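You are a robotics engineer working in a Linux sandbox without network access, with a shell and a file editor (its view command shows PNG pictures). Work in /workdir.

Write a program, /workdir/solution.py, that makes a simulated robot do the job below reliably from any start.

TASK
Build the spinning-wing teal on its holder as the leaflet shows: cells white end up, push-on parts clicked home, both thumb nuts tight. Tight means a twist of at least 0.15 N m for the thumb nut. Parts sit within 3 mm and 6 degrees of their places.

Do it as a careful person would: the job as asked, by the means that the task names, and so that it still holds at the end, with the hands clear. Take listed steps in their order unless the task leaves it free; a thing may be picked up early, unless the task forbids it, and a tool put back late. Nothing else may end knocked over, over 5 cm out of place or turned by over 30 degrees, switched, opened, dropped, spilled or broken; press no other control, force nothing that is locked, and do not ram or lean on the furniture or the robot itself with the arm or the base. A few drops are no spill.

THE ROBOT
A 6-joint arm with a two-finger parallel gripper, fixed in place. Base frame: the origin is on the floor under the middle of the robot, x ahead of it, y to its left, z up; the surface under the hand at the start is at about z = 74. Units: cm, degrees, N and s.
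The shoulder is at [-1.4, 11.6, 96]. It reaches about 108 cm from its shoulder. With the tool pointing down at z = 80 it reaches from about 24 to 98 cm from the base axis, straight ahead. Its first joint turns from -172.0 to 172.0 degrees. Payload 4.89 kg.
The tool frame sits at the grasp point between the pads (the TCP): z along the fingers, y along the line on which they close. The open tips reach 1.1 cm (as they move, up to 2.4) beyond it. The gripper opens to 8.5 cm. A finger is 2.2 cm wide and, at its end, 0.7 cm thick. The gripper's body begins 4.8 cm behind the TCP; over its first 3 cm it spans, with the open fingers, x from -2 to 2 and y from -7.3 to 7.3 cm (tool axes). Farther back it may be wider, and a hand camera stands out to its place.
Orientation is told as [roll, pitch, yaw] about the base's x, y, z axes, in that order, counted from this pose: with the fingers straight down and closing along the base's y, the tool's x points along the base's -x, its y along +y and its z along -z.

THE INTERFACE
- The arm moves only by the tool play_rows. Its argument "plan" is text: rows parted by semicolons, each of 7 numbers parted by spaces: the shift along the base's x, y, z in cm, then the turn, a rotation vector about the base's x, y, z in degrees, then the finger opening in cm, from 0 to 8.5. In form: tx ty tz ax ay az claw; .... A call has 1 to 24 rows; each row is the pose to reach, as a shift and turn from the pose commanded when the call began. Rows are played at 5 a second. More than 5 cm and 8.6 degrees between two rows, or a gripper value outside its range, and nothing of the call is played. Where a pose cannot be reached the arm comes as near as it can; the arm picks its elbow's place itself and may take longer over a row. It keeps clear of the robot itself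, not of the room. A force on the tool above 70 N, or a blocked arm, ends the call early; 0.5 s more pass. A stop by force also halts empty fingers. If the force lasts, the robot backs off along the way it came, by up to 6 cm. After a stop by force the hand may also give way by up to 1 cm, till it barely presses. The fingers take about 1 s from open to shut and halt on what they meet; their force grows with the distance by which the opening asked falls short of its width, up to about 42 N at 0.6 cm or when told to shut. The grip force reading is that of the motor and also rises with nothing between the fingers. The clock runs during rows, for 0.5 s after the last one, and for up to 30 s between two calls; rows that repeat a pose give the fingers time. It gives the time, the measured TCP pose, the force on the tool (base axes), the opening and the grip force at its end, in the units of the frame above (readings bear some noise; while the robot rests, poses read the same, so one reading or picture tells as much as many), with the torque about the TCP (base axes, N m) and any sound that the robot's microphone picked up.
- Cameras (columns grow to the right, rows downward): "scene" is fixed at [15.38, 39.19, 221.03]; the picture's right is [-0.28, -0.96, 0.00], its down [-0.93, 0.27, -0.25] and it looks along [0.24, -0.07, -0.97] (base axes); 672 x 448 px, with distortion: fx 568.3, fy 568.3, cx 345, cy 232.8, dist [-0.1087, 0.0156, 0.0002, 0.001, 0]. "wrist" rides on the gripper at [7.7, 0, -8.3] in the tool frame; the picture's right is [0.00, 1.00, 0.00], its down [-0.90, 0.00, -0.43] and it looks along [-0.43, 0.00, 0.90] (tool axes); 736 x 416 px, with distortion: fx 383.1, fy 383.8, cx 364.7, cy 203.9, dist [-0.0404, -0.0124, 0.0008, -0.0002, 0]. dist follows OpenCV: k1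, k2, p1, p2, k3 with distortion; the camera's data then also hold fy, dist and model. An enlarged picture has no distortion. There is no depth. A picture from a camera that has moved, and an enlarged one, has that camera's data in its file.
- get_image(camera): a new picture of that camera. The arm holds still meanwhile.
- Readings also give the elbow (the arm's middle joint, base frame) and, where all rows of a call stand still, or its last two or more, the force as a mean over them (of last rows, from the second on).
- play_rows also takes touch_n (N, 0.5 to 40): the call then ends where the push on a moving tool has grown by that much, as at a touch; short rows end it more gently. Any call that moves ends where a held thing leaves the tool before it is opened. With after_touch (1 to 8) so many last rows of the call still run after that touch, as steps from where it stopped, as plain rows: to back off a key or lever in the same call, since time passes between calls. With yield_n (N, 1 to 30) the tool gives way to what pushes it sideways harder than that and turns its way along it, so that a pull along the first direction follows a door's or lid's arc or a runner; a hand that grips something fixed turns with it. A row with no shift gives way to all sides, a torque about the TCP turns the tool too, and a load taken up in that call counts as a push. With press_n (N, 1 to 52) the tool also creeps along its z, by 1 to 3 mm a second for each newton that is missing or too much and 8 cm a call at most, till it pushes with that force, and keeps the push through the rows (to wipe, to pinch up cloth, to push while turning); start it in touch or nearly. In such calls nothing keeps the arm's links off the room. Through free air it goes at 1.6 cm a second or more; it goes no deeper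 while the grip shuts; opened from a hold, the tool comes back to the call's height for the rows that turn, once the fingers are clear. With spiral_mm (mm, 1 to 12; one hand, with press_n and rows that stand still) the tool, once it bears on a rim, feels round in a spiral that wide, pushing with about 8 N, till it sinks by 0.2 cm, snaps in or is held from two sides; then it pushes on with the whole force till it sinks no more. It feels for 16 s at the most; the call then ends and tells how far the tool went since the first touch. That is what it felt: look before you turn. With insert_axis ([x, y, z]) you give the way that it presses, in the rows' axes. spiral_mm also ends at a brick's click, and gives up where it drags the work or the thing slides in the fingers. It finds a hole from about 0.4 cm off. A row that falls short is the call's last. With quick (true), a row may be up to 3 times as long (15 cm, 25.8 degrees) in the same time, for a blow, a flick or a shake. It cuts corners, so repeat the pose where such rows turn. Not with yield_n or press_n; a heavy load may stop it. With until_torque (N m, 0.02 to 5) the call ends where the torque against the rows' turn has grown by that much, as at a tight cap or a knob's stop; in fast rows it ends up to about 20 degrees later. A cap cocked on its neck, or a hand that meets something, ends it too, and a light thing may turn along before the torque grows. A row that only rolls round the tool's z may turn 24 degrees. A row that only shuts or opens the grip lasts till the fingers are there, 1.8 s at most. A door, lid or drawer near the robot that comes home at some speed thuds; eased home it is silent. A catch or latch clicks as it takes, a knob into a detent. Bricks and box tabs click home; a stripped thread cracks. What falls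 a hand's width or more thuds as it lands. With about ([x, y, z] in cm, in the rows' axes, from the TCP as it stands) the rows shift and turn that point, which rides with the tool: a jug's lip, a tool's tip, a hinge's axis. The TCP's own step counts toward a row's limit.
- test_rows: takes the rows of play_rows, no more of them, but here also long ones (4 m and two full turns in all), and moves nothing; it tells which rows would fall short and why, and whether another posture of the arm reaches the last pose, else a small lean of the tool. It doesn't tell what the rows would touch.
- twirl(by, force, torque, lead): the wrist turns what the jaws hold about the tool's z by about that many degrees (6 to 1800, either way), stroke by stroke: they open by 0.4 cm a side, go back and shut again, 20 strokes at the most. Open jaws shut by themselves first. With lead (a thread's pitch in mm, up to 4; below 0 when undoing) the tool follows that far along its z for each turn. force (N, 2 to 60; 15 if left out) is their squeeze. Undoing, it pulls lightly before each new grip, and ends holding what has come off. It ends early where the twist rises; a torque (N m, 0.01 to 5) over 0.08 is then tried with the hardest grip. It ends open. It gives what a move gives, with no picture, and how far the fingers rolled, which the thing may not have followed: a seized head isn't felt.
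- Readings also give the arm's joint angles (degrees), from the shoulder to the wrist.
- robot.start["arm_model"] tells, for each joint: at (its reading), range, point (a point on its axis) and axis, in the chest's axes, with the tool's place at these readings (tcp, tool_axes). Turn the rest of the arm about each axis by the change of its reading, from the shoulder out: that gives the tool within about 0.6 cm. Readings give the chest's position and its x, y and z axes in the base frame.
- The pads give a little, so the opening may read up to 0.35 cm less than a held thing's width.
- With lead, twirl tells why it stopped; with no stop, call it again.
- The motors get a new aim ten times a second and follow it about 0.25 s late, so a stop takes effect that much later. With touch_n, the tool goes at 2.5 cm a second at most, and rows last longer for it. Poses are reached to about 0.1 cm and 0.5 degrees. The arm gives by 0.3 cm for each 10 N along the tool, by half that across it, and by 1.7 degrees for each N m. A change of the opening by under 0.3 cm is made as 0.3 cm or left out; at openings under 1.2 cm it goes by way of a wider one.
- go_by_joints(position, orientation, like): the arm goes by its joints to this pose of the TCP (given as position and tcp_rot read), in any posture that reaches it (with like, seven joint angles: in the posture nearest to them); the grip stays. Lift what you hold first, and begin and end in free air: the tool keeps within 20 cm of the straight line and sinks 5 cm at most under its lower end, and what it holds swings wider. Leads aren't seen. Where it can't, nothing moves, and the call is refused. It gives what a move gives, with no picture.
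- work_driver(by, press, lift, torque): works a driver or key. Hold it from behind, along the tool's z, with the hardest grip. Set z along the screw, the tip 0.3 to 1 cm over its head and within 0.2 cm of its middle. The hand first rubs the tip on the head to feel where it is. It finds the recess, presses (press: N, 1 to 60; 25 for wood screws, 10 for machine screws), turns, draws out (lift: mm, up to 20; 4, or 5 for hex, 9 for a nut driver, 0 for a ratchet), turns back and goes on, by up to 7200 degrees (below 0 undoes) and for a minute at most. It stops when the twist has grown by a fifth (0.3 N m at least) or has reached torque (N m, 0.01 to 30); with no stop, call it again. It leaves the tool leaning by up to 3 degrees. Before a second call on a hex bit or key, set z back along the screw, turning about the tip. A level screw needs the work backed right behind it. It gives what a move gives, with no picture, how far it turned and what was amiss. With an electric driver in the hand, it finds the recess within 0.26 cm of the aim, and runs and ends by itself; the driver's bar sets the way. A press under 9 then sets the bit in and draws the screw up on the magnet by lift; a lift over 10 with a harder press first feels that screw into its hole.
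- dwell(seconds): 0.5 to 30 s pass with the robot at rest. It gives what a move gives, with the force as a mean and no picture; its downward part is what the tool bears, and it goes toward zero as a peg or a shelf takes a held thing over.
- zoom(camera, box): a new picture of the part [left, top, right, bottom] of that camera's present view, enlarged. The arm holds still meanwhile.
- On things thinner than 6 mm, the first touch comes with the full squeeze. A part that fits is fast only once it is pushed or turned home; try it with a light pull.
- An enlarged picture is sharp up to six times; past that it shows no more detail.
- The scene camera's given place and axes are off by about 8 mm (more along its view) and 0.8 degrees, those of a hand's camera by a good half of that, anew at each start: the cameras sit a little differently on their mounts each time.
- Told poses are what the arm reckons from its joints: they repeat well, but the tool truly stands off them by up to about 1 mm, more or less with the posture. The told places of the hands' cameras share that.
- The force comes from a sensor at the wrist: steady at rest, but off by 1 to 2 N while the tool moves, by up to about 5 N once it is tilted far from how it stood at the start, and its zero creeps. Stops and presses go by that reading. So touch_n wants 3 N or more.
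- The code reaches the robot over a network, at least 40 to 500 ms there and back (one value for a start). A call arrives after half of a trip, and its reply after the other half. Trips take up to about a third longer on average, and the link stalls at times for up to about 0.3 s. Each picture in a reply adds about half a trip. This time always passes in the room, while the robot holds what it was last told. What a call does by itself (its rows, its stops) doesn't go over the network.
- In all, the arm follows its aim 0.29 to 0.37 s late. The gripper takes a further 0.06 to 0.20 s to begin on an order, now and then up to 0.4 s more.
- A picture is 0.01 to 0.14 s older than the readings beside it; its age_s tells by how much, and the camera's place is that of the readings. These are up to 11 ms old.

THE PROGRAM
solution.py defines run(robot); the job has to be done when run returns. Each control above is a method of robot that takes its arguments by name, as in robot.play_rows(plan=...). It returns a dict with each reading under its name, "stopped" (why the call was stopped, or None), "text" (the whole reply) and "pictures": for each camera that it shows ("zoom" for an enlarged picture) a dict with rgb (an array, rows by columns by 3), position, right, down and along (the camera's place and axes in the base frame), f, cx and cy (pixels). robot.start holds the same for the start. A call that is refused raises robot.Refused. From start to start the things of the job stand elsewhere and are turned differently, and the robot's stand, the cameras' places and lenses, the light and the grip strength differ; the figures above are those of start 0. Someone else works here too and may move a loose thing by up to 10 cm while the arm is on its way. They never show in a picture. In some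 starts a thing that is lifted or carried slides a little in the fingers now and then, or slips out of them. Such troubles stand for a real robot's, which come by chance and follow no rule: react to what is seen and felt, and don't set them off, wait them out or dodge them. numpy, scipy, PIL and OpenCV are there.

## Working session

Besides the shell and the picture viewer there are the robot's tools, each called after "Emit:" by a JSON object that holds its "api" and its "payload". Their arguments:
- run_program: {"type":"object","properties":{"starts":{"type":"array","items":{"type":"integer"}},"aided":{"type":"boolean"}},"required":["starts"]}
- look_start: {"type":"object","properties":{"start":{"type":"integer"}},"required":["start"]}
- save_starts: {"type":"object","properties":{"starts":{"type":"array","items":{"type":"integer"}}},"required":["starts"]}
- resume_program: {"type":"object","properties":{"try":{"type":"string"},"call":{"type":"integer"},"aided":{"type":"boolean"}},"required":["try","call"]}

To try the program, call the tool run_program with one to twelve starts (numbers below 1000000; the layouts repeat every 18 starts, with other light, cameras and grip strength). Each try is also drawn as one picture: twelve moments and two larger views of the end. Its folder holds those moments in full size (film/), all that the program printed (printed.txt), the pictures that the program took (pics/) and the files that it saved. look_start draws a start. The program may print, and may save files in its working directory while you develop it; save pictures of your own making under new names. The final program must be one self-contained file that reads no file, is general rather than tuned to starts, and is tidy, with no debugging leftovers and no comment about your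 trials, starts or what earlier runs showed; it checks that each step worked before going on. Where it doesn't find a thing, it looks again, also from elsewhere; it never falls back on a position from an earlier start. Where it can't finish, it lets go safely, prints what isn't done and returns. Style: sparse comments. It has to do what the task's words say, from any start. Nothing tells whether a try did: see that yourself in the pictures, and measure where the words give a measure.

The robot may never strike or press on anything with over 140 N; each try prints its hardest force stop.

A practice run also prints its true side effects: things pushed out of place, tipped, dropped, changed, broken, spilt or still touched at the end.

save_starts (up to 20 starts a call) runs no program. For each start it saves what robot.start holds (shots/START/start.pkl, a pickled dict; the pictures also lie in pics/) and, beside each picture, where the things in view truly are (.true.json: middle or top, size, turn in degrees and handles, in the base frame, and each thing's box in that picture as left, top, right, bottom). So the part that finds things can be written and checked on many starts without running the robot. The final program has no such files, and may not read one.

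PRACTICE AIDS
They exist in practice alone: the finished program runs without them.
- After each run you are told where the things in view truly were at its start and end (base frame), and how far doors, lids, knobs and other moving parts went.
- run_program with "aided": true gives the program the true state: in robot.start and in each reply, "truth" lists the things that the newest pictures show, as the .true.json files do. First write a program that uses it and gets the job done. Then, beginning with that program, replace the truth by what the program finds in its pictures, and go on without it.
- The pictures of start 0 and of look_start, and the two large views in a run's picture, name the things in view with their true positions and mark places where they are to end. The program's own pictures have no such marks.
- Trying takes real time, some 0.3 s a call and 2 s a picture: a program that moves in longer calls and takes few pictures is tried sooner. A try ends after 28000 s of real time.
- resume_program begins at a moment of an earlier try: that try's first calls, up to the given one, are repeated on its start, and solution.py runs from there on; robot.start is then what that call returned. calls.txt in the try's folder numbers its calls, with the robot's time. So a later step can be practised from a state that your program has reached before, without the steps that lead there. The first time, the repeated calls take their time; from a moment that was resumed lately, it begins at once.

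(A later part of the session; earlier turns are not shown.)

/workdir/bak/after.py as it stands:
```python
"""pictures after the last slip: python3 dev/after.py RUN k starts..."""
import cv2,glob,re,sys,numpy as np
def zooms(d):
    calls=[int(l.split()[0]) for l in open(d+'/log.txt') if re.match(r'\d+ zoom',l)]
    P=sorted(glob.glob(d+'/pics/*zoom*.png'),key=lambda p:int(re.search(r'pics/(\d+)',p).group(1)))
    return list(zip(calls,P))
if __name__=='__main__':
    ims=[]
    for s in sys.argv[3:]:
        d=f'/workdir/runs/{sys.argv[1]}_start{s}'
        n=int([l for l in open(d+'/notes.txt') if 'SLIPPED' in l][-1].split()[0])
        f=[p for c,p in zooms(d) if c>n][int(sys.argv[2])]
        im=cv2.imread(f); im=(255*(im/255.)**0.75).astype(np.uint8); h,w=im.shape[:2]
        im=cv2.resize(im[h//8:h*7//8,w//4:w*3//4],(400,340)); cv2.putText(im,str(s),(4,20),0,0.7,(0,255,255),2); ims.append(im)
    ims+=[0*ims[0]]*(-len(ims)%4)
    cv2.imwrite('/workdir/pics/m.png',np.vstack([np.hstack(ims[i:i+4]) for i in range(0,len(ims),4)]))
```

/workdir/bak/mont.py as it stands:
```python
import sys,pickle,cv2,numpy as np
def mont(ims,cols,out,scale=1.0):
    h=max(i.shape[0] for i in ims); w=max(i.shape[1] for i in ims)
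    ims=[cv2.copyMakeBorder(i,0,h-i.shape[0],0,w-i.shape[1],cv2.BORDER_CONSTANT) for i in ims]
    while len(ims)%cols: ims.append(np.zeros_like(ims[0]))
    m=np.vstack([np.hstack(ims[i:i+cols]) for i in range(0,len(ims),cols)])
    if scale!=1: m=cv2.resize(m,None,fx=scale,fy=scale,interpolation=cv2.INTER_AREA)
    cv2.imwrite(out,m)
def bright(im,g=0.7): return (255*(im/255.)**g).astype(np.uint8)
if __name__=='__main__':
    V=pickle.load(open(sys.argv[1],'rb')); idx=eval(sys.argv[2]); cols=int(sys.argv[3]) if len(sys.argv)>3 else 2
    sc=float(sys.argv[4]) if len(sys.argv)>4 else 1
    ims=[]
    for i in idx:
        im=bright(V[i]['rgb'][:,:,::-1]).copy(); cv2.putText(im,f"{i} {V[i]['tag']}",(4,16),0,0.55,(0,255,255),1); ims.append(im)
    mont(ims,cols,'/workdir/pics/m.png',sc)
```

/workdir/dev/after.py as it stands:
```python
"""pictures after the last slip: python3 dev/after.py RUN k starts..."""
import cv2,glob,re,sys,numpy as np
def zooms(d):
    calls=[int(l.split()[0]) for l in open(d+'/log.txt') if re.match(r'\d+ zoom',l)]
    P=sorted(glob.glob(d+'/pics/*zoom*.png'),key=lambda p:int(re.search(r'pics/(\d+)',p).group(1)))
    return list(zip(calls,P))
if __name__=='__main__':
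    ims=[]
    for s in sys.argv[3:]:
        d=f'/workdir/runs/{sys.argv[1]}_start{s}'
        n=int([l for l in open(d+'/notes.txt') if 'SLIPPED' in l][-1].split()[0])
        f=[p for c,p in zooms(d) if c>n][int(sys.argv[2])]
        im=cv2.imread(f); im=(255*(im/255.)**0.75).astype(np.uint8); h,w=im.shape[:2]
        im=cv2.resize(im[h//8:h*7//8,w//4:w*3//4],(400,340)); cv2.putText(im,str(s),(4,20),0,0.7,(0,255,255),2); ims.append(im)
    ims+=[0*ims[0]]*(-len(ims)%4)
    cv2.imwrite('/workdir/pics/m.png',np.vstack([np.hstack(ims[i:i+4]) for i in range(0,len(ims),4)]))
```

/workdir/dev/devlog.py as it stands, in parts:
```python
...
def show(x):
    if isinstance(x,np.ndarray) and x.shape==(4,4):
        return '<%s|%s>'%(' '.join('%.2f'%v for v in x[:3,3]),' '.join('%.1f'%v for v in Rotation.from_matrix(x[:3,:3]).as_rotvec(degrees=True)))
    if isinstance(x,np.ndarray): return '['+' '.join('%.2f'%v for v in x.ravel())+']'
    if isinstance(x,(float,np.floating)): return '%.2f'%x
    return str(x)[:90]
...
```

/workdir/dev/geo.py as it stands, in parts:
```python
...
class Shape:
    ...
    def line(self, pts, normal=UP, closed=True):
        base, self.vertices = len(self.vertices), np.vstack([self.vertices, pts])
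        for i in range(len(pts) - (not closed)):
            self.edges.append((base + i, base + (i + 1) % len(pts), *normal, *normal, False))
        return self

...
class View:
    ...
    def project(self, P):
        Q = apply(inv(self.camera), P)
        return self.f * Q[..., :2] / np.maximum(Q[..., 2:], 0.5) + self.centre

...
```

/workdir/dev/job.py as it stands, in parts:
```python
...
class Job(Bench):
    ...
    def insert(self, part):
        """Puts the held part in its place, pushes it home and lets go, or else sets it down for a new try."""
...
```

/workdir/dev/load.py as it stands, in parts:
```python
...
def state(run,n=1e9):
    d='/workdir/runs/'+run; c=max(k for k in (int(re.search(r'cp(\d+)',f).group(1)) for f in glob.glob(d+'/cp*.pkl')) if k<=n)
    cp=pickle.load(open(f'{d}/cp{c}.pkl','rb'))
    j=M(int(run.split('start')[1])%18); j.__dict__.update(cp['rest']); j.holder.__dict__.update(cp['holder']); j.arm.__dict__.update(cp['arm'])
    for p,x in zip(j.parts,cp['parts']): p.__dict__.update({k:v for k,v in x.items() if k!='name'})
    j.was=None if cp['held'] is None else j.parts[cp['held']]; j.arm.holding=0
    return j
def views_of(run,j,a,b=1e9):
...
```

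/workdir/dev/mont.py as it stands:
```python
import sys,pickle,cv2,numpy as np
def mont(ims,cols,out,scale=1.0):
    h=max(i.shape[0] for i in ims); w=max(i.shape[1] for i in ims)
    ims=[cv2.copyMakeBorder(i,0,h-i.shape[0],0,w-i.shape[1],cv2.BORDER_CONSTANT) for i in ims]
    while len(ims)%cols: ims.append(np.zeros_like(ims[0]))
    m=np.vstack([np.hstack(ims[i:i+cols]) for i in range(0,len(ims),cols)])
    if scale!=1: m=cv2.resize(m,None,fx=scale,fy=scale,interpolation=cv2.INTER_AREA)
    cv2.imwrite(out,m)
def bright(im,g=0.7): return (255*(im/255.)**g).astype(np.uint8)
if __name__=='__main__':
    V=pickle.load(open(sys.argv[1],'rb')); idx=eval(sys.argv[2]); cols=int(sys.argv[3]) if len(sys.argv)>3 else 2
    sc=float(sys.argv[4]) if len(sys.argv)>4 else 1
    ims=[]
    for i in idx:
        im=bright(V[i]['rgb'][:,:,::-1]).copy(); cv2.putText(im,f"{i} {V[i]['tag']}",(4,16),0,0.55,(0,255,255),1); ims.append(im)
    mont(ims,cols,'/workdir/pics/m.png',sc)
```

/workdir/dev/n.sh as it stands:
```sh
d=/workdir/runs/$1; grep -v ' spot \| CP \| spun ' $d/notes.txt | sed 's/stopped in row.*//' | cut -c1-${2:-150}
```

```bash
cd /workdir; cat > dev/oms.py <<'E'
"""python3 dev/oms.py RUN start:k,k start:k ..."""
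import sys,cv2
sys.path.insert(0,'/workdir/dev')
from mont import mont
mont([cv2.imread(f'/workdir/runs/{sys.argv[1]}_start{a.split(":")[0]}/o{k}.jpg') for a in sys.argv[2:] for k in a.split(':')[1].split(',')],3,'/workdir/pics/m.png',0.66)
E
python3 dev/oms.py 041 135:20,21,22 141:38,39,40 140:169,170,171 138:127,128,129; grep -m3 'leaf' runs/0[23]*_start{12,30,48,102,120}/notes.txt | head -3; grep ' MISS' runs/041_start140/notes.txt | cut -c1-110 | head -14; grep ' MISS' runs/041_start{136,143}/notes.txt | cut -c1-130
```

```text
706 MISS head <-0.01 0.00 -1.17|0.0 -0.1 -0.1> [0.60 -3.00 -0.60] [0.44 0.10 0.03]
718 MISS head <-0.05 -0.10 -1.15|-0.4 0.1 -0.1> [0.30 -2.40 -0.30] [0.44 0.11 -0.02]
730 MISS head <-0.05 0.02 -1.04|0.2 0.0 0.3> [0.40 -2.60 -1.10] [0.47 0.12 -0.01]
742 MISS head <0.02 0.09 -0.94|0.1 -0.3 -0.2> [0.80 -2.80 -0.20] [0.37 0.10 0.06]
754 MISS head <-0.10 0.03 -1.04|0.2 0.4 -0.1> [0.60 -2.50 -0.70] [0.40 0.10 0.01]
766 MISS head <-0.07 0.00 -0.95|-0.4 -0.5 0.1> [0.50 -2.80 -0.90] [0.48 0.19 -0.03]
778 MISS head <0.05 0.03 -0.71|0.1 0.1 0.0> [0.20 -2.10 0.00] [0.44 0.11 -0.03]
790 MISS head <-0.05 0.02 -1.01|-0.2 0.1 0.3> [0.50 -1.80 -0.30] [0.37 0.18 0.02]
802 MISS head <-0.09 0.01 -1.49|-0.1 -0.2 -0.1> [0.80 -2.80 -0.80] [0.46 0.17 0.04]
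814 MISS head <-0.06 0.05 -1.02|0.0 0.0 0.1> [0.60 -2.40 -0.80] [0.48 0.18 -0.03]
826 MISS head <0.02 0.14 -0.68|0.2 -0.1 -0.4> [0.30 -2.40 -0.10] [0.42 0.11 0.00]
838 MISS head <-0.01 -0.06 -1.08|0.1 0.0 -0.1> [0.50 -1.90 -0.10] [0.36 0.09 0.01]
850 MISS head <0.03 -0.09 -1.00|0.0 -0.1 0.1> [0.60 -3.20 -1.00] [0.55 0.17 0.02]
862 MISS head <0.10 -0.05 -1.12|-0.4 -0.0 -0.1> [1.00 -3.30 -1.00] [0.43 0.13 0.01]
runs/041_start136/notes.txt:41 MISS wing motor <-0.00 -0.02 0.06|-0.0 0.1 -0.0> [0.00 0.50 0.00] [-0.07 0.02 0.00]
runs/041_start143/notes.txt:31 MISS receiver <0.02 -0.02 -0.02|-0.1 0.3 0.1> [2.40 -1.40 -0.60] [0.12 0.15 0.27]
```

View /workdir/pics/m.png

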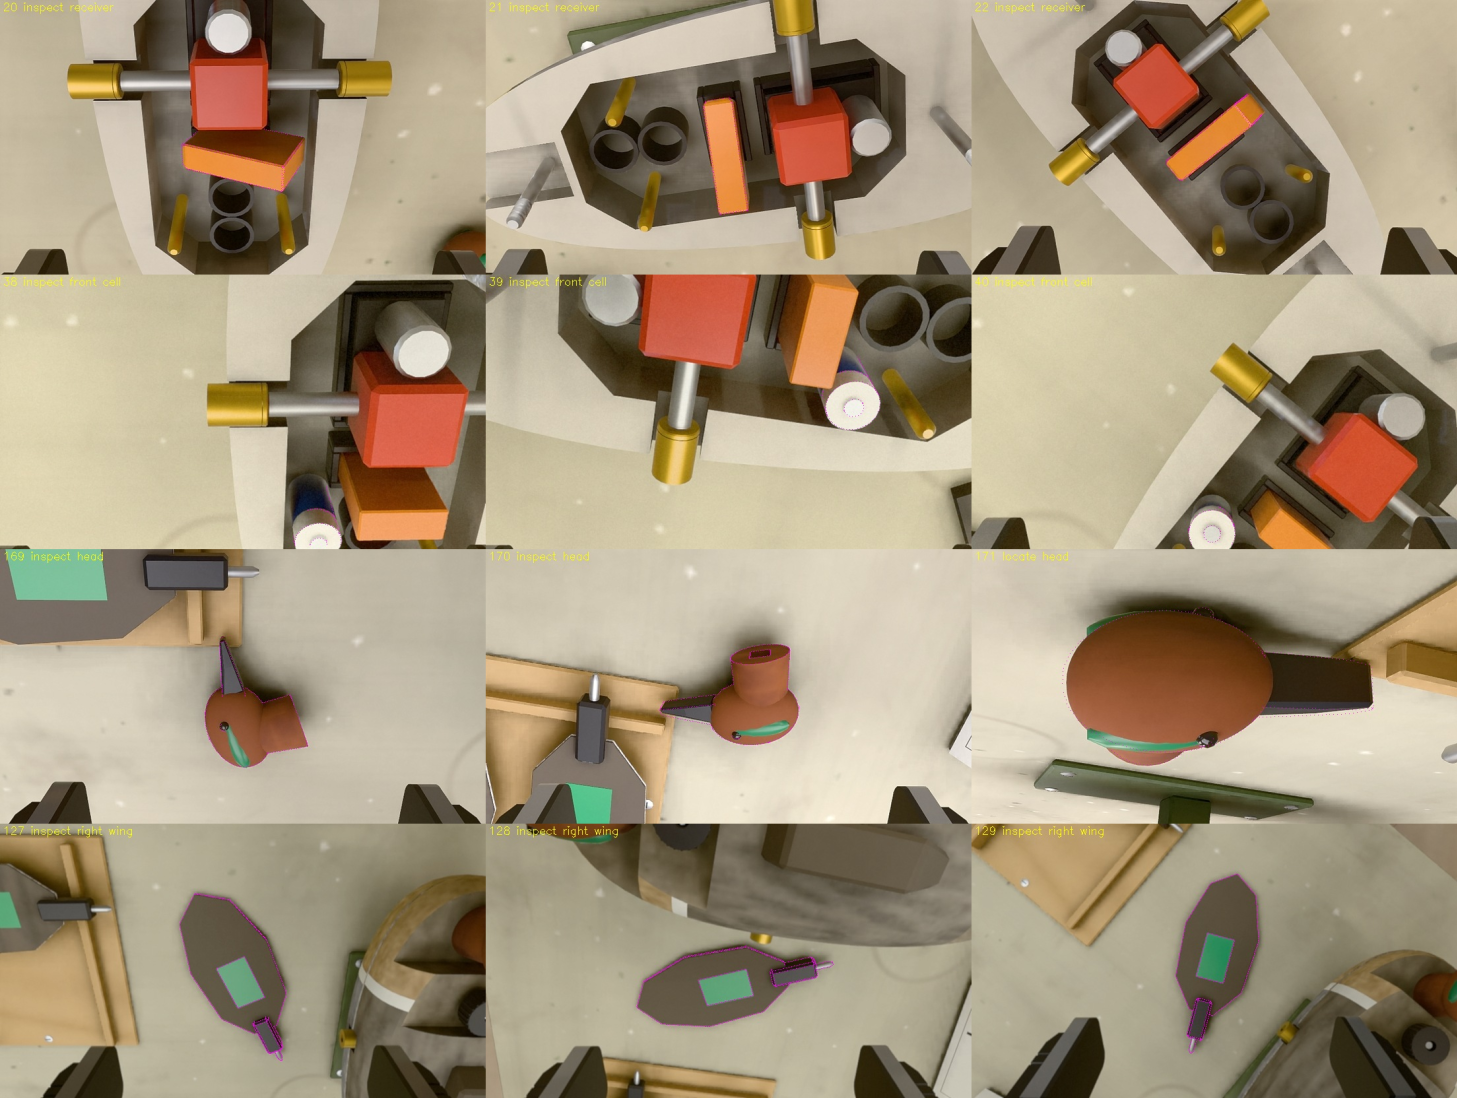

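```bash
cd /workdir; cat > /tmp/a.py <<'E'
import sys; sys.path.insert(0,'/workdir/dev')
from load import *
j=state('041_start138'); print('leaf',devlog.show(j.leaflet))
ims=[]
for run in ('041_start138','041_start141','041_start145'):
    j=state(run,30); W=[p.pose for p in j.parts[-2:]]; print([devlog.show(w) for w in W],devlog.show(j.holder.pose))
    c=j.holder.pose[:3,3]+(-7,-33,0); V=views_of(run,j,0)[:6]
    for v in sorted(V,key=lambda v:np.linalg.norm(v.project(c)-v.centre))[:1]:
        x,y=np.meshgrid(np.arange(-16,16,1/14),np.arange(-16,16,1/14)); P=np.stack([x+c[0],y+c[1],0*x+74.4],-1); uv=v.project(P).astype(np.float32)
        im=cv2.remap(v.rgb[:,:,::-1].copy(),uv[...,0],uv[...,1],1)
        for k in range(-15,16,5): cv2.line(im,(0,(k+16)*14),(8,(k+16)*14),(255,0,255)); cv2.line(im,((k+16)*14,0),((k+16)*14,8),(255,0,255))
        ims.append(im)
top=np.hstack(ims); L=[cv2.resize(cv2.imread(f'/workdir/runs/041_start136/o{k}.jpg'),(448,253)) for k in map(int,sys.argv[1:])]
cv2.imwrite('/workdir/pics/m.png',np.vstack([top,np.hstack(L[:3]),np.hstack(L[3:])]))
E
sh dev/n.sh 041_start136 120 | grep -A40 'SLIPPED rec' | grep 'trace\|inspect\|locate\|DROP' | head -16; grep -B2 -A1 'out of r' runs/041_start144/log.txt | cut -c1-330;  grep -B1 STOPPED runs/041_start143/log.txt | cut -c1-300 | head -4
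```

```text
152 trace receiver 0.00 None #30
152 trace receiver 0.00 None #31
152 trace receiver 0.00 None #32
159 trace receiver 0.34 <67.23 -6.69 78.07|-3.4 -28.8 -13.2> #33
159 trace receiver 0.34 <67.23 -6.69 78.07|-3.4 -28.8 -13.2> #34
159 trace receiver 0.34 <67.23 -6.69 78.07|-3.4 -28.8 -13.2> #35
165 inspect receiver 0.42 <68.49 -4.61 75.81|111.0 3.0 -30.5> #36
165 inspect receiver 0.42 <68.49 -4.61 75.81|111.0 3.0 -30.5> #37
165 inspect receiver 0.42 <68.49 -4.61 75.81|111.0 3.0 -30.5> #38
201 trace receiver 0.49 <66.95 -8.52 77.62|-16.2 138.7 67.3> #39
201 trace receiver 0.49 <66.95 -8.52 77.62|-16.2 138.7 67.3> #40
201 trace receiver 0.49 <66.95 -8.52 77.62|-16.2 138.7 67.3> #41
207 inspect receiver 0.64 <67.76 -4.56 75.37|96.8 16.3 -22.1> #42
207 inspect receiver 0.64 <67.76 -4.56 75.37|96.8 16.3 -22.1> #43
207 inspect receiver 0.64 <67.76 -4.56 75.37|96.8 16.3 -22.1> #44
209 locate receiver 0.74 <0.05 0.04 0.15|0.2 -0.5 0.1> #45
# trace back shell 0.17 <30.00 0.86 76.27|9.3 13.2 -96.5> #87
# trace back shell 0.17 <30.00 0.86 76.27|9.3 13.2 -96.5> #88
372 play_rows plan=24 rows last -26.73 7.68 -2.17 -5.58 -6.66 79.86 8.5 -> time_s=792.3 position=[21.7, 0.36, 105.55] tcp_rot=[-0.7, -2.6, 14.6] contact_=[0.5, 0.5, 1.6] ft_torqu=[-0.05, 0.05, -0.02] finger_g=8.48 grip_for=0.0 out of r=row 22 (row 22: the arm would meet the robot's body; short by 0.3 cm and 1.0 degrees)
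373 play_rows plan=2 rows last 0 0 0 0 0 -0 8.5 -> time_s=793.4 position=[21.64, 0.35, 105.55] tcp_rot=[-0.6, -2.5, 14.5] contact_=[-0.2, 0.2, 1.3] mean for=[-0.19, 0.28, 1.16] ft_torqu=[-0.01, -0.04, -0.01] finger_g=8.48 grip_for=0.2
492 play_rows plan=9 rows last -4.94 12.88 2.35 -4.19 -11.51 39.85 8.5 -> time_s=1384.7 position=[63.83, 54.1, 108.42] tcp_rot=[-0.8, 13.9, -8.0] contact_=[-1.1, -0.2, 0.4] ft_torqu=[0.03, -0.11, 0.01] finger_g=8.48 grip_for=0.1 out of r=row 7 (row 7: joint 3 at its end (1 is at the shoulder); short
# STOPPED <63.83 54.10 108.42|-11.4 -165.7 -0.3> None
--
629 play_rows plan=20 rows last 8.3 -9.89 0 -0 0 80 8.5 -> time_s=1846.2 position=[21.85, 35.44, 104.57] tcp_rot=[0.3, -2.4, -3.3] contact_=[-0.8, -0.2, 0.1] ft_torqu=[0.02, -0.07, 0.02] finger_g=8.48 grip_for=0.0 out of r=row 1 (row 1: the arm would meet the robot's body; short by 0.6 cm and 3.0 de
```

```bash
cd /workdir && wc -l dev/*.py && ls dev/drops.txt 2>&1
```

```text
    16 dev/after.py
   197 dev/arm.py
    27 dev/ba.py
   349 dev/bench.py
    12 dev/build.py
    34 dev/colours.py
     4 dev/common0.py
    37 dev/data.py
    78 dev/devlog.py
     4 dev/devsol.py
    18 dev/e1.py
    30 dev/e2.py
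    30 dev/e3.py
    14 dev/e4.py
     9 dev/ed.py
    48 dev/explib.py
    16 dev/explib2.py
   309 dev/geo.py
   401 dev/job.py
    87 dev/kinds.py
    34 dev/l_belly.py
    22 dev/l_fing.py
    19 dev/l_holder.py
    19 dev/l_joint.py
    54 dev/l_small.py
    51 dev/l_small2.py
    84 dev/learn.py
    23 dev/load.py
    67 dev/mock.py
    16 dev/mont.py
     5 dev/om.py
     5 dev/oms.py
   155 dev/parts.py
    95 dev/plan.py
   319 dev/see.py
    21 dev/sum.py
     5 dev/sv.py
    10 dev/t1.py
    24 dev/t2.py
    16 dev/t3.py
    27 dev/t5.py
    15 dev/t6.py
  2806 total
ls: cannot access 'dev/drops.txt': No such file or directory
```

```bash
cd /workdir && cat dev/job.py
```

```text
from bench import *
from devlog import note, checkpoint  # dev

STEPS = [
    ('belly shell', 'belly', shift()),
    ('wing motor', 'motor', shift(1.4, 0, 1.4)),
    ('receiver', 'receiver', shift(-2.03, 0, 1.4)),
    ('front cell', 'cell', shift(-4.8, 0, 1.4)),
    ('rear cell', 'cell', shift(-7, 0, 1.4)),
    ('battery bridge', 'bridge', shift(-5.9, 0, 4.8)),
    ('tail', 'tail', shift(-10, 0, 3.05)),
    ('back shell', 'back', shift(-0.05, 0, 4)),
    ('front thumb nut', 'nut', shift(6.6, 0, 7.6)),
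    ('rear thumb nut', 'nut', shift(-10, 0, 6.4)),
    ('head', 'head', shift(10.34, 0, 5.8)),
    ('right wing', 'wing', shift(1.4, -6.19, 4.01) @ turn('z', 90)),
    ('left wing', 'wing', shift(1.4, 6.19, 4.01) @ turn('z', -90)),
]

# How a part goes in: the part that it is aimed by, how far from its seat it first meets its place and how far a light
# touch may leave it, whether it clicks, where the finger tips can press on it and at what opening, and, for a part
# too long to feel round with, the offsets at which to try it.
Joint = namedtuple('Joint', 'mark entry stand clicks top gap nudges', defaults=[0.0, ()])
SIDEWAYS = [shift(), shift(0, 0.1), shift(0, -0.1)]
JOINTS = {
    'belly': Joint(None, 0.96, 0.3, True, (1.4, 0, 2.25), 2.9),
    'motor': Joint('belly', 0.85, 0.3, True, (0, 0, 4.4)),
    'receiver': Joint('belly', 1.2, 0.3, True, (0, 0, 4.6)),
    'cell': Joint('belly', 1.6, 0.0, False, (0, 0, 3.43)),
    'bridge': Joint('belly', 0.85, 0.2, True, (0, 0, 1.11)),
    'tail': Joint('belly', 4.64, 0.65, False, (-2.2, 0, 0.9)),
    'back': Joint(None, 4.87, 0.9, False, (-0.3, 0, 6.38),
                  nudges=SIDEWAYS + [turn('z', 0.6), turn('z', -0.6), shift(0.1), shift(-0.1)]),
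    'nut': Joint('belly', 1.3, 0.56, False, (0, 0, 1.51)),
    'head': Joint('back', 1.34, 0.5, True, (0.6, 0, 5.07)),
    'wing': Joint('motor', 1.5, 0.75, True, (-0.36, 0, 0.7), nudges=SIDEWAYS + [shift(0, 0, -0.1), shift(0, 0, 0.1)]),
}
TIGHT = 0.15


def way_in(part, seat):
    return seat[:3, 0] if part.kind.name == 'wing' else -seat[:3, 2]


class Job(Bench):
    def __init__(self, robot):
        super().__init__(Arm(robot), [Part(*step) for step in STEPS])
        self.faults = []

    def grips_for(self, part):
        """The grips in which the part can be put in its place, with the camera over the beak or the blade."""
        seat, planner = self.duck @ part.seat, Planner(self.arm, [])
        side = -1 if part.kind.name == 'wing' else 1
        return [g for g in part.kind.final_grips if planner.near_enough(seat, g) and side * g.tool[0, 0] > 0]

    def clear_site(self):
        """Moves aside the parts that the growing teal would put out of reach."""
        for n, part in enumerate(self.parts[1:], 1):
            planned = [(p.shape, self.duck @ p.seat) for p in self.parts[:n]]
            for _ in range(8):
                if part.pose is None:
                    self.refind(part)
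                later = Planner(self.arm, self.others(*self.parts[:n + 1]) + planned)
                if in_the_open(part.shape, part.pose, planned, 0.8) and self.way(later, part):
                    break
                note('clear', part.name)  # dev
                self.move(part, planned)

    def measure_belly(self):
        """Measures how the belly shell has come to sit on the holder, with the hand empty."""
        belly, views = self.parts[0], []
        for lean in (0, 24):
            self.overlook(apply(self.duck, (-1, 0, 4)), 30, lean)
            views.append(self.look(None, belly))
        pose, score = fit(belly.shape, self.duck, views, (0.2, 0.2, 0.05, 0.15, 0.15, 2), (0.3,) + FINE)
        for view in views:  # dev
            note('belly', score, inv(self.duck) @ pose, view=view, items=[(belly.shape, pose)])  # dev
        if score < 0.4:
            raise Trouble('the belly shell does not sit on its holder')
        self.duck = pose
        for part in self.parts:
            if part.built:
                part.pose = pose @ part.seat

    def seat_of(self, part, view):
        """The part's seat, measured from what is already built."""
        mark = next((p for p in self.parts if p.kind.name == JOINTS[part.kind.name].mark), None)
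        if mark:
            pose, score = fit(mark.shape, self.duck @ mark.seat, [view], (0.15, 0.15, 0.04, 0.1, 0.1, 0.3), FINE[1:])
            note('mark', score, inv(self.duck @ mark.seat) @ pose, view=view, items=[(mark.shape, pose), (part.shape, view.tool @ self.grasp)])  # dev
            if score > 0.4:
                return pose @ inv(mark.seat) @ part.seat
        return self.duck @ part.seat

    def left(self, seat):
        """How far the held part is from its seat, along the way it goes in."""
        return (seat[:3, 3] - (self.arm.pose @ self.grasp)[:3, 3]) @ way_in(self.held, seat)

    def aside(self, seat):
        """How far the held part is off the line on which it goes in."""
        off = seat[:3, 3] - (self.arm.pose @ self.grasp)[:3, 3]
        return np.linalg.norm(np.cross(off, way_in(self.held, seat)))

    def align(self, part, nudge):
        """Brings the held part just before its seat, and tells where that is; None if it needs a new grip."""
        arm, entry = self.arm, JOINTS[part.kind.name].entry

        def before(distance):
            return shift(*-distance * way_in(part, seat)) @ seat @ inv(self.grasp)

        seat = self.duck @ part.seat
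        self.travel(before(entry + 1.5))
        arm.sync()
        view = self.look(np.vstack([around(part.shape, arm.pose @ self.grasp, 0.7), around(part.shape, seat, 2.0)]))
        if not self.see_held(view):
            return None
        seat = self.seat_of(part, view) @ nudge
        arm.line(before(entry + 0.5), 0.5)
        return seat

    def push(self, way, distance, force):
        """Moves along way till the push has grown to force; the arm's own give is allowed for."""
        self.arm.line(shift(*(distance + 0.04 * force + 0.1) * way) @ self.arm.pose, 0.25 if force < 8 else 0.12, touch_n=force)

    def stuck(self, seat):
        return self.left(seat) > JOINTS[self.held.kind.name].stand + 0.25

    def feel_round(self, seat):
        """Finds the held part's place by a spiral, and sets the part straight again."""
        arm = self.arm
        arm.play([arm.aim] * 3, press_n=14, spiral_mm=4, insert_axis=[float(k) for k in way_in(self.held, seat)])
        note('spiral', inv(seat) @ arm.pose @ self.grasp, arm.force, arm.reply.get('heard'), arm.reply['stopped'])  # dev
        arm.line(shift(*(arm.pose @ self.grasp - seat)[:3, 3]) @ seat @ inv(self.grasp), 0.3)

    def enter(self, part):
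        """Guides the held part in as far as a light push takes it, and tells where its seat is; None if it won't go."""
        nudges, wing = JOINTS[part.kind.name].nudges, part.kind.name == 'wing'
        for nudge in nudges or [shift()] * 2:
            seat = self.align(part, nudge)
            if seat is None:
                break
            for force in {'back': (5,), 'wing': (5, 9)}.get(part.kind.name, (5, 14)):
                if self.stuck(seat):
                    self.push(way_in(part, seat), self.left(seat) - wing * (0.45 + 0.04 * force), force)
                    note('touch', inv(seat) @ self.arm.pose @ self.grasp, force, self.arm.force, self.arm.reply.get('heard'))  # dev
            if self.stuck(seat) and not nudges:
                self.feel_round(seat)
            if not self.stuck(seat) and self.aside(seat) < 0.55:
                return seat
            self.pull_out(seat)
        return None

    def pull_out(self, seat):
        clear = JOINTS[self.held.kind.name].entry + 1.5 - self.left(seat)
        self.arm.line(shift(*-clear * way_in(self.held, seat)) @ self.arm.pose, 0.3)

    def press(self, part, force):
        """Presses on the part with the finger tips, and tells how far above its seat it stands then."""
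        arm, joint = self.arm, JOINTS[part.kind.name]
        T = self.duck @ shift(*apply(part.seat, joint.top)) @ turn('x', 180) @ shift(0, 0, -tip_reach(joint.gap))
        self.travel(backed(T, joint.entry + 2.5))
        arm.jaws(joint.gap)
        self.push(-UP, joint.entry + 2.5, 5)
        self.push(-UP, max(0.0, arm.pose[2, 3] - T[2, 3]), force)
        height = arm.pose[2, 3] - T[2, 3]
        note('press', inv(T) @ arm.pose, arm.force, arm.reply.get('heard'))  # dev
        arm.line(backed(T, 4), 1.0)
        arm.sync()
        return height

    def push_home(self, part, seat, clicks):
        """Pushes the held part ever harder till it has clicked, if it has a catch."""
        arm = self.arm
        for force in (24, 32) if JOINTS[part.kind.name].clicks else ():
            if arm.clicks == clicks or self.left(seat) > 0.2:
                self.push(way_in(part, seat), max(0.0, self.left(seat)), force)
                note('push', force, inv(seat) @ arm.pose @ self.grasp, arm.force, arm.reply.get('heard'))  # dev
                arm.line(arm.pose, 0.3, rest=0)

    def ease_home(self, wing, seat, clicks):
        """Creeps on with the held wing till it clicks: a knock on its axle can unlatch the motor."""
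        arm, way, start = self.arm, way_in(wing, seat), self.arm.pose
        for depth in np.arange(0.07, self.left(seat) + 0.6, 0.07):
            if arm.clicks > clicks or abs(arm.force @ way) > 14:
                break
            arm.play([shift(*depth * way) @ start] * 2)
        note('eased', inv(seat) @ arm.pose @ self.grasp, arm.force, arm.reply.get('heard'))  # dev

    def insert(self, part):
        """Puts the held part in its place, pushes it home and lets go, or else sets it down for a new try."""
        arm, joint, clicks, wing = self.arm, JOINTS[part.kind.name], self.arm.clicks, part.kind.name == 'wing'
        seat = self.enter(part)
        if seat is None:
            return self.set_aside()
        (self.ease_home if wing else self.push_home)(part, seat, clicks)
        seated, part.tries = self.left(seat) < 0.25, part.tries + 1
        home = seated and (arm.clicks > clicks or not joint.clicks)
        if not home and part.tries < 3 and (wing or part.kind.twin is not None and seated):
            self.pull_out(seat)
            if wing:
                return self.insert(part)
            self.grasp = self.grasp @ part.kind.twin
            return self.set_aside()
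        self.let_go()
        self.fasten(part, seat, home)

    def fasten(self, part, seat, home):
        """Presses or screws home a part that stands in its place, and sees that it is there."""
        arm, joint, clicks, wing = self.arm, JOINTS[part.kind.name], self.arm.clicks, part.kind.name == 'wing'
        part.pose, part.last = seat, seat[:3, 3]
        if not (home or wing or part.kind.name == 'nut'):
            home = any(self.press(part, force) < 0.25 or arm.clicks > clicks for force in (34 if joint.clicks else 10, 34))
        if not self.is_there(part):
            part.pose = None
            return
        if part.kind.name == 'nut':
            home = self.run_down(part) or self.run_down(part)
            if home and not self.tighten(part):
                self.faults.append(f'the {part.name} was not felt to be tight')
        if not (home or wing):
            raise Trouble(f'the {part.name} is not home')
        part.built = True

    def is_there(self, part):
        pose = raised(part.pose, JOINTS['nut'].stand * (part.kind.name == 'nut'))
        view = self.look(around(part.shape, pose, 1.0), part)
        seen, score = fit(part.shape, pose, [view], (0.1, 0.1, 0.2, 1, 1, 1), (0.3,) + FINE)
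        note('placed', part.name, score, inv(pose) @ seen, view=view, items=[(part.shape, seen)])  # dev
        return score > 0.3

    def run_down(self, nut):
        """Spins the nut down its stud with the shut finger tips on its top: the shell leaves no room to turn a grip.

        True if it has come down."""
        arm, joint = self.arm, JOINTS['nut']
        top = apply(nut.pose, joint.top) + tip_reach(0) * UP
        height, stalls = joint.stand + 0.2, 0
        arm.jaws(0)
        for _ in range(16):
            arm.line(arm.rolled(top + (height + 0.4) * UP, -UP, arm.posture(arm.aim)[1]), 1.0, rest=0)
            arm.roll(-160 - arm.posture(arm.aim)[1])
            self.push(-UP, 0.6, 4)
            before = arm.pose[2, 3] - top[2]
            for _ in range(2):
                arm.roll(160, 2, press_n=8 + 4 * stalls)
            arm.line(raised(arm.aim, 0.8), 0.4, rest=2)
            arm.sync()
            note('spun', before, arm.pose[2, 3] - top[2])  # dev
            if height - before < 0.04:
                stalls += 1
                if before < 0.12 or stalls > 3:
                    break
            height = before
        arm.line(raised(arm.aim, 3), 1.5, rest=0)
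        arm.roll(-arm.posture(arm.aim)[1])
        return height < 0.25

    def twist_on(self, nut):
        """The twist with which the nut resists the hand."""
        arm = self.arm
        return (arm.torque + np.cross((arm.pose - nut.pose)[:3, 3], arm.force) / 100)[2]

    def tighten(self, nut):
        """Turns the nut in short strokes, gripped off the pads' middle to clear the shell; True once it is tight."""
        arm, aside, firm = self.arm, 0.5 * np.sign(nut.seat[0, 3]), 0

        def at(angle, height=0.5):
            return nut.pose @ turn('z', -angle) @ shift(aside, 0, height + tip_reach(2.4)) @ turn('x', 180)

        arm.follow([arm.aim, at(-20, 3.0)], 3.0)
        arm.sync()
        arm.line(at(-20), 0.3, touch_n=6)
        zeros = [self.twist_on(nut)]
        for _ in range(10):
            arm.jaws(0)
            twists = []
            for angle in range(-16, 21, 4):
                arm.play([at(angle)])
                twists.append(self.twist_on(nut) - np.median(zeros))
                if twists[-1] > 1.5 * TIGHT:
                    break
            note('tight', np.array(twists), zeros[-1], arm.reply['grip_force'], arm.force, arm.reply.get('heard'))  # dev
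            arm.jaws(3.0)
            zeros.append(self.twist_on(nut))
            firm += max(twists) > 1.2 * TIGHT
            if firm == 2:
                break
            arm.line(at(-20), rest=2)
        arm.line(raised(arm.aim, 5), 1.0)
        arm.sync()
        return firm > 0

    def recover(self):
        """Backs away from what the arm has met, frees the hand and looks at the table anew."""
        self.shunned.append(self.arm.pose[:2, 3])
        self.arm.line(raised(self.arm.aim, 5), 1.0)
        if self.held:
            self.set_aside()
        self.survey()

    def catches_out(self):
        return sum(JOINTS[p.kind.name].clicks for p in self.parts if p.built) - self.arm.clicks + self.arm.pops

    def secure(self, *kinds):
        """Presses on these kinds of part in turn while a catch is out. A press on a wing's hub reaches the motor."""
        for kind in kinds:
            for part in self.parts:
                if part.kind.name == kind and self.catches_out() > 0:
                    self.press(part, 18 if kind == 'wing' else 34)

    def has_fallen_in(self, part):
        stand = JOINTS[part.kind.name].stand
        return part.kind.distance(part.pose, raised(self.duck @ part.seat, stand / 2)) < 0.35 + stand / 2

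    def prepare(self, part):
        if part is self.parts[0]:
            self.clear_site()
        elif part.kind.name in ('motor', 'back'):
            self.secure(*('bridge', 'receiver', 'motor') * (part.kind.name == 'back'))
            self.measure_belly()

    def mount(self, part):
        stopped = prepared = False
        prepared = self.held is part  # dev
        for _ in range(8):
            try:
                if stopped:
                    stopped = False
                    self.recover()
                if not prepared:
                    self.prepare(part)
                    prepared = True
                checkpoint(self, part.name)  # dev
                if part.pose is None:
                    self.refind(part)
                if self.has_fallen_in(part):
                    note('FELL IN', part.name)  # dev
                    self.fasten(part, self.duck @ part.seat, False)
                else:
                    if self.held is not part:  # dev
                        self.take(part)  # dedent
                    checkpoint(self, part.name + ' held')  # dev
                    self.insert(part)
            except Slipped:
                note('SLIPPED', self.held.name, self.arm.pose, self.arm.reply['stopped'], self.arm.reply.get('heard'))  # dev
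                self.lose()
            except Stopped:
                note('STOPPED', self.arm.pose, self.arm.reply['stopped'])  # dev
                if len(self.shunned) > 2:
                    raise
                stopped = True
            if part.built:
                return
        raise Trouble(f'the {part.name} could not be put in its place')

    def build(self):
        if self.duck is None:  # dev
            self.survey()  # dedent
            self.duck = self.holder.pose @ shift(2.2, 0, 4)  # dedent
            checkpoint(self, 'survey')  # dev
        for part in self.parts:
            part.grips = self.grips_for(part)
        for part in self.parts:
            if not part.built:  # dev
                self.mount(part)  # dedent
        self.secure('wing', 'head', 'back')
        note('clicks', self.arm.clicks, self.arm.pops, self.catches_out())  # dev
        checkpoint(self, 'end')  # dev
        if self.catches_out() > 0:
            self.faults.append('a push-on part was not heard to click home')

    def withdraw(self):
        """Lets go safely of what the hand still holds, and takes the hand clear."""
        arm = self.arm
        with suppress(Trouble, arm.robot.Refused):
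            if self.held:
                self.set_aside()
        with suppress(Trouble, arm.robot.Refused):
            if self.held:
                arm.line(raised(arm.aim, TABLE - arm.aim[2, 3]), 0.4, touch_n=5)
                self.let_go()
        arm.holding = 0.0
        with suppress(arm.robot.Refused):
            arm.line(arm.in_reach(raised(arm.aim, max(2.0, 104 - arm.aim[2, 3]))))

    def work(self):
        try:
            self.build()
        except Exception as trouble:
            note('TROUBLE', trouble)  # dev
            if not isinstance(trouble, Trouble): import traceback; open('exc.txt', 'w').write(traceback.format_exc())  # dev
            self.faults.append(str(trouble))
        self.withdraw()
        missing = [p.name for p in self.parts if not p.built]
        if missing:
            self.faults.append('not in place: ' + ', '.join(missing))
        print('Not done: ' + '; '.join(self.faults) if self.faults else 'The teal is built.')


def run(robot):
    Job(robot).work()
```

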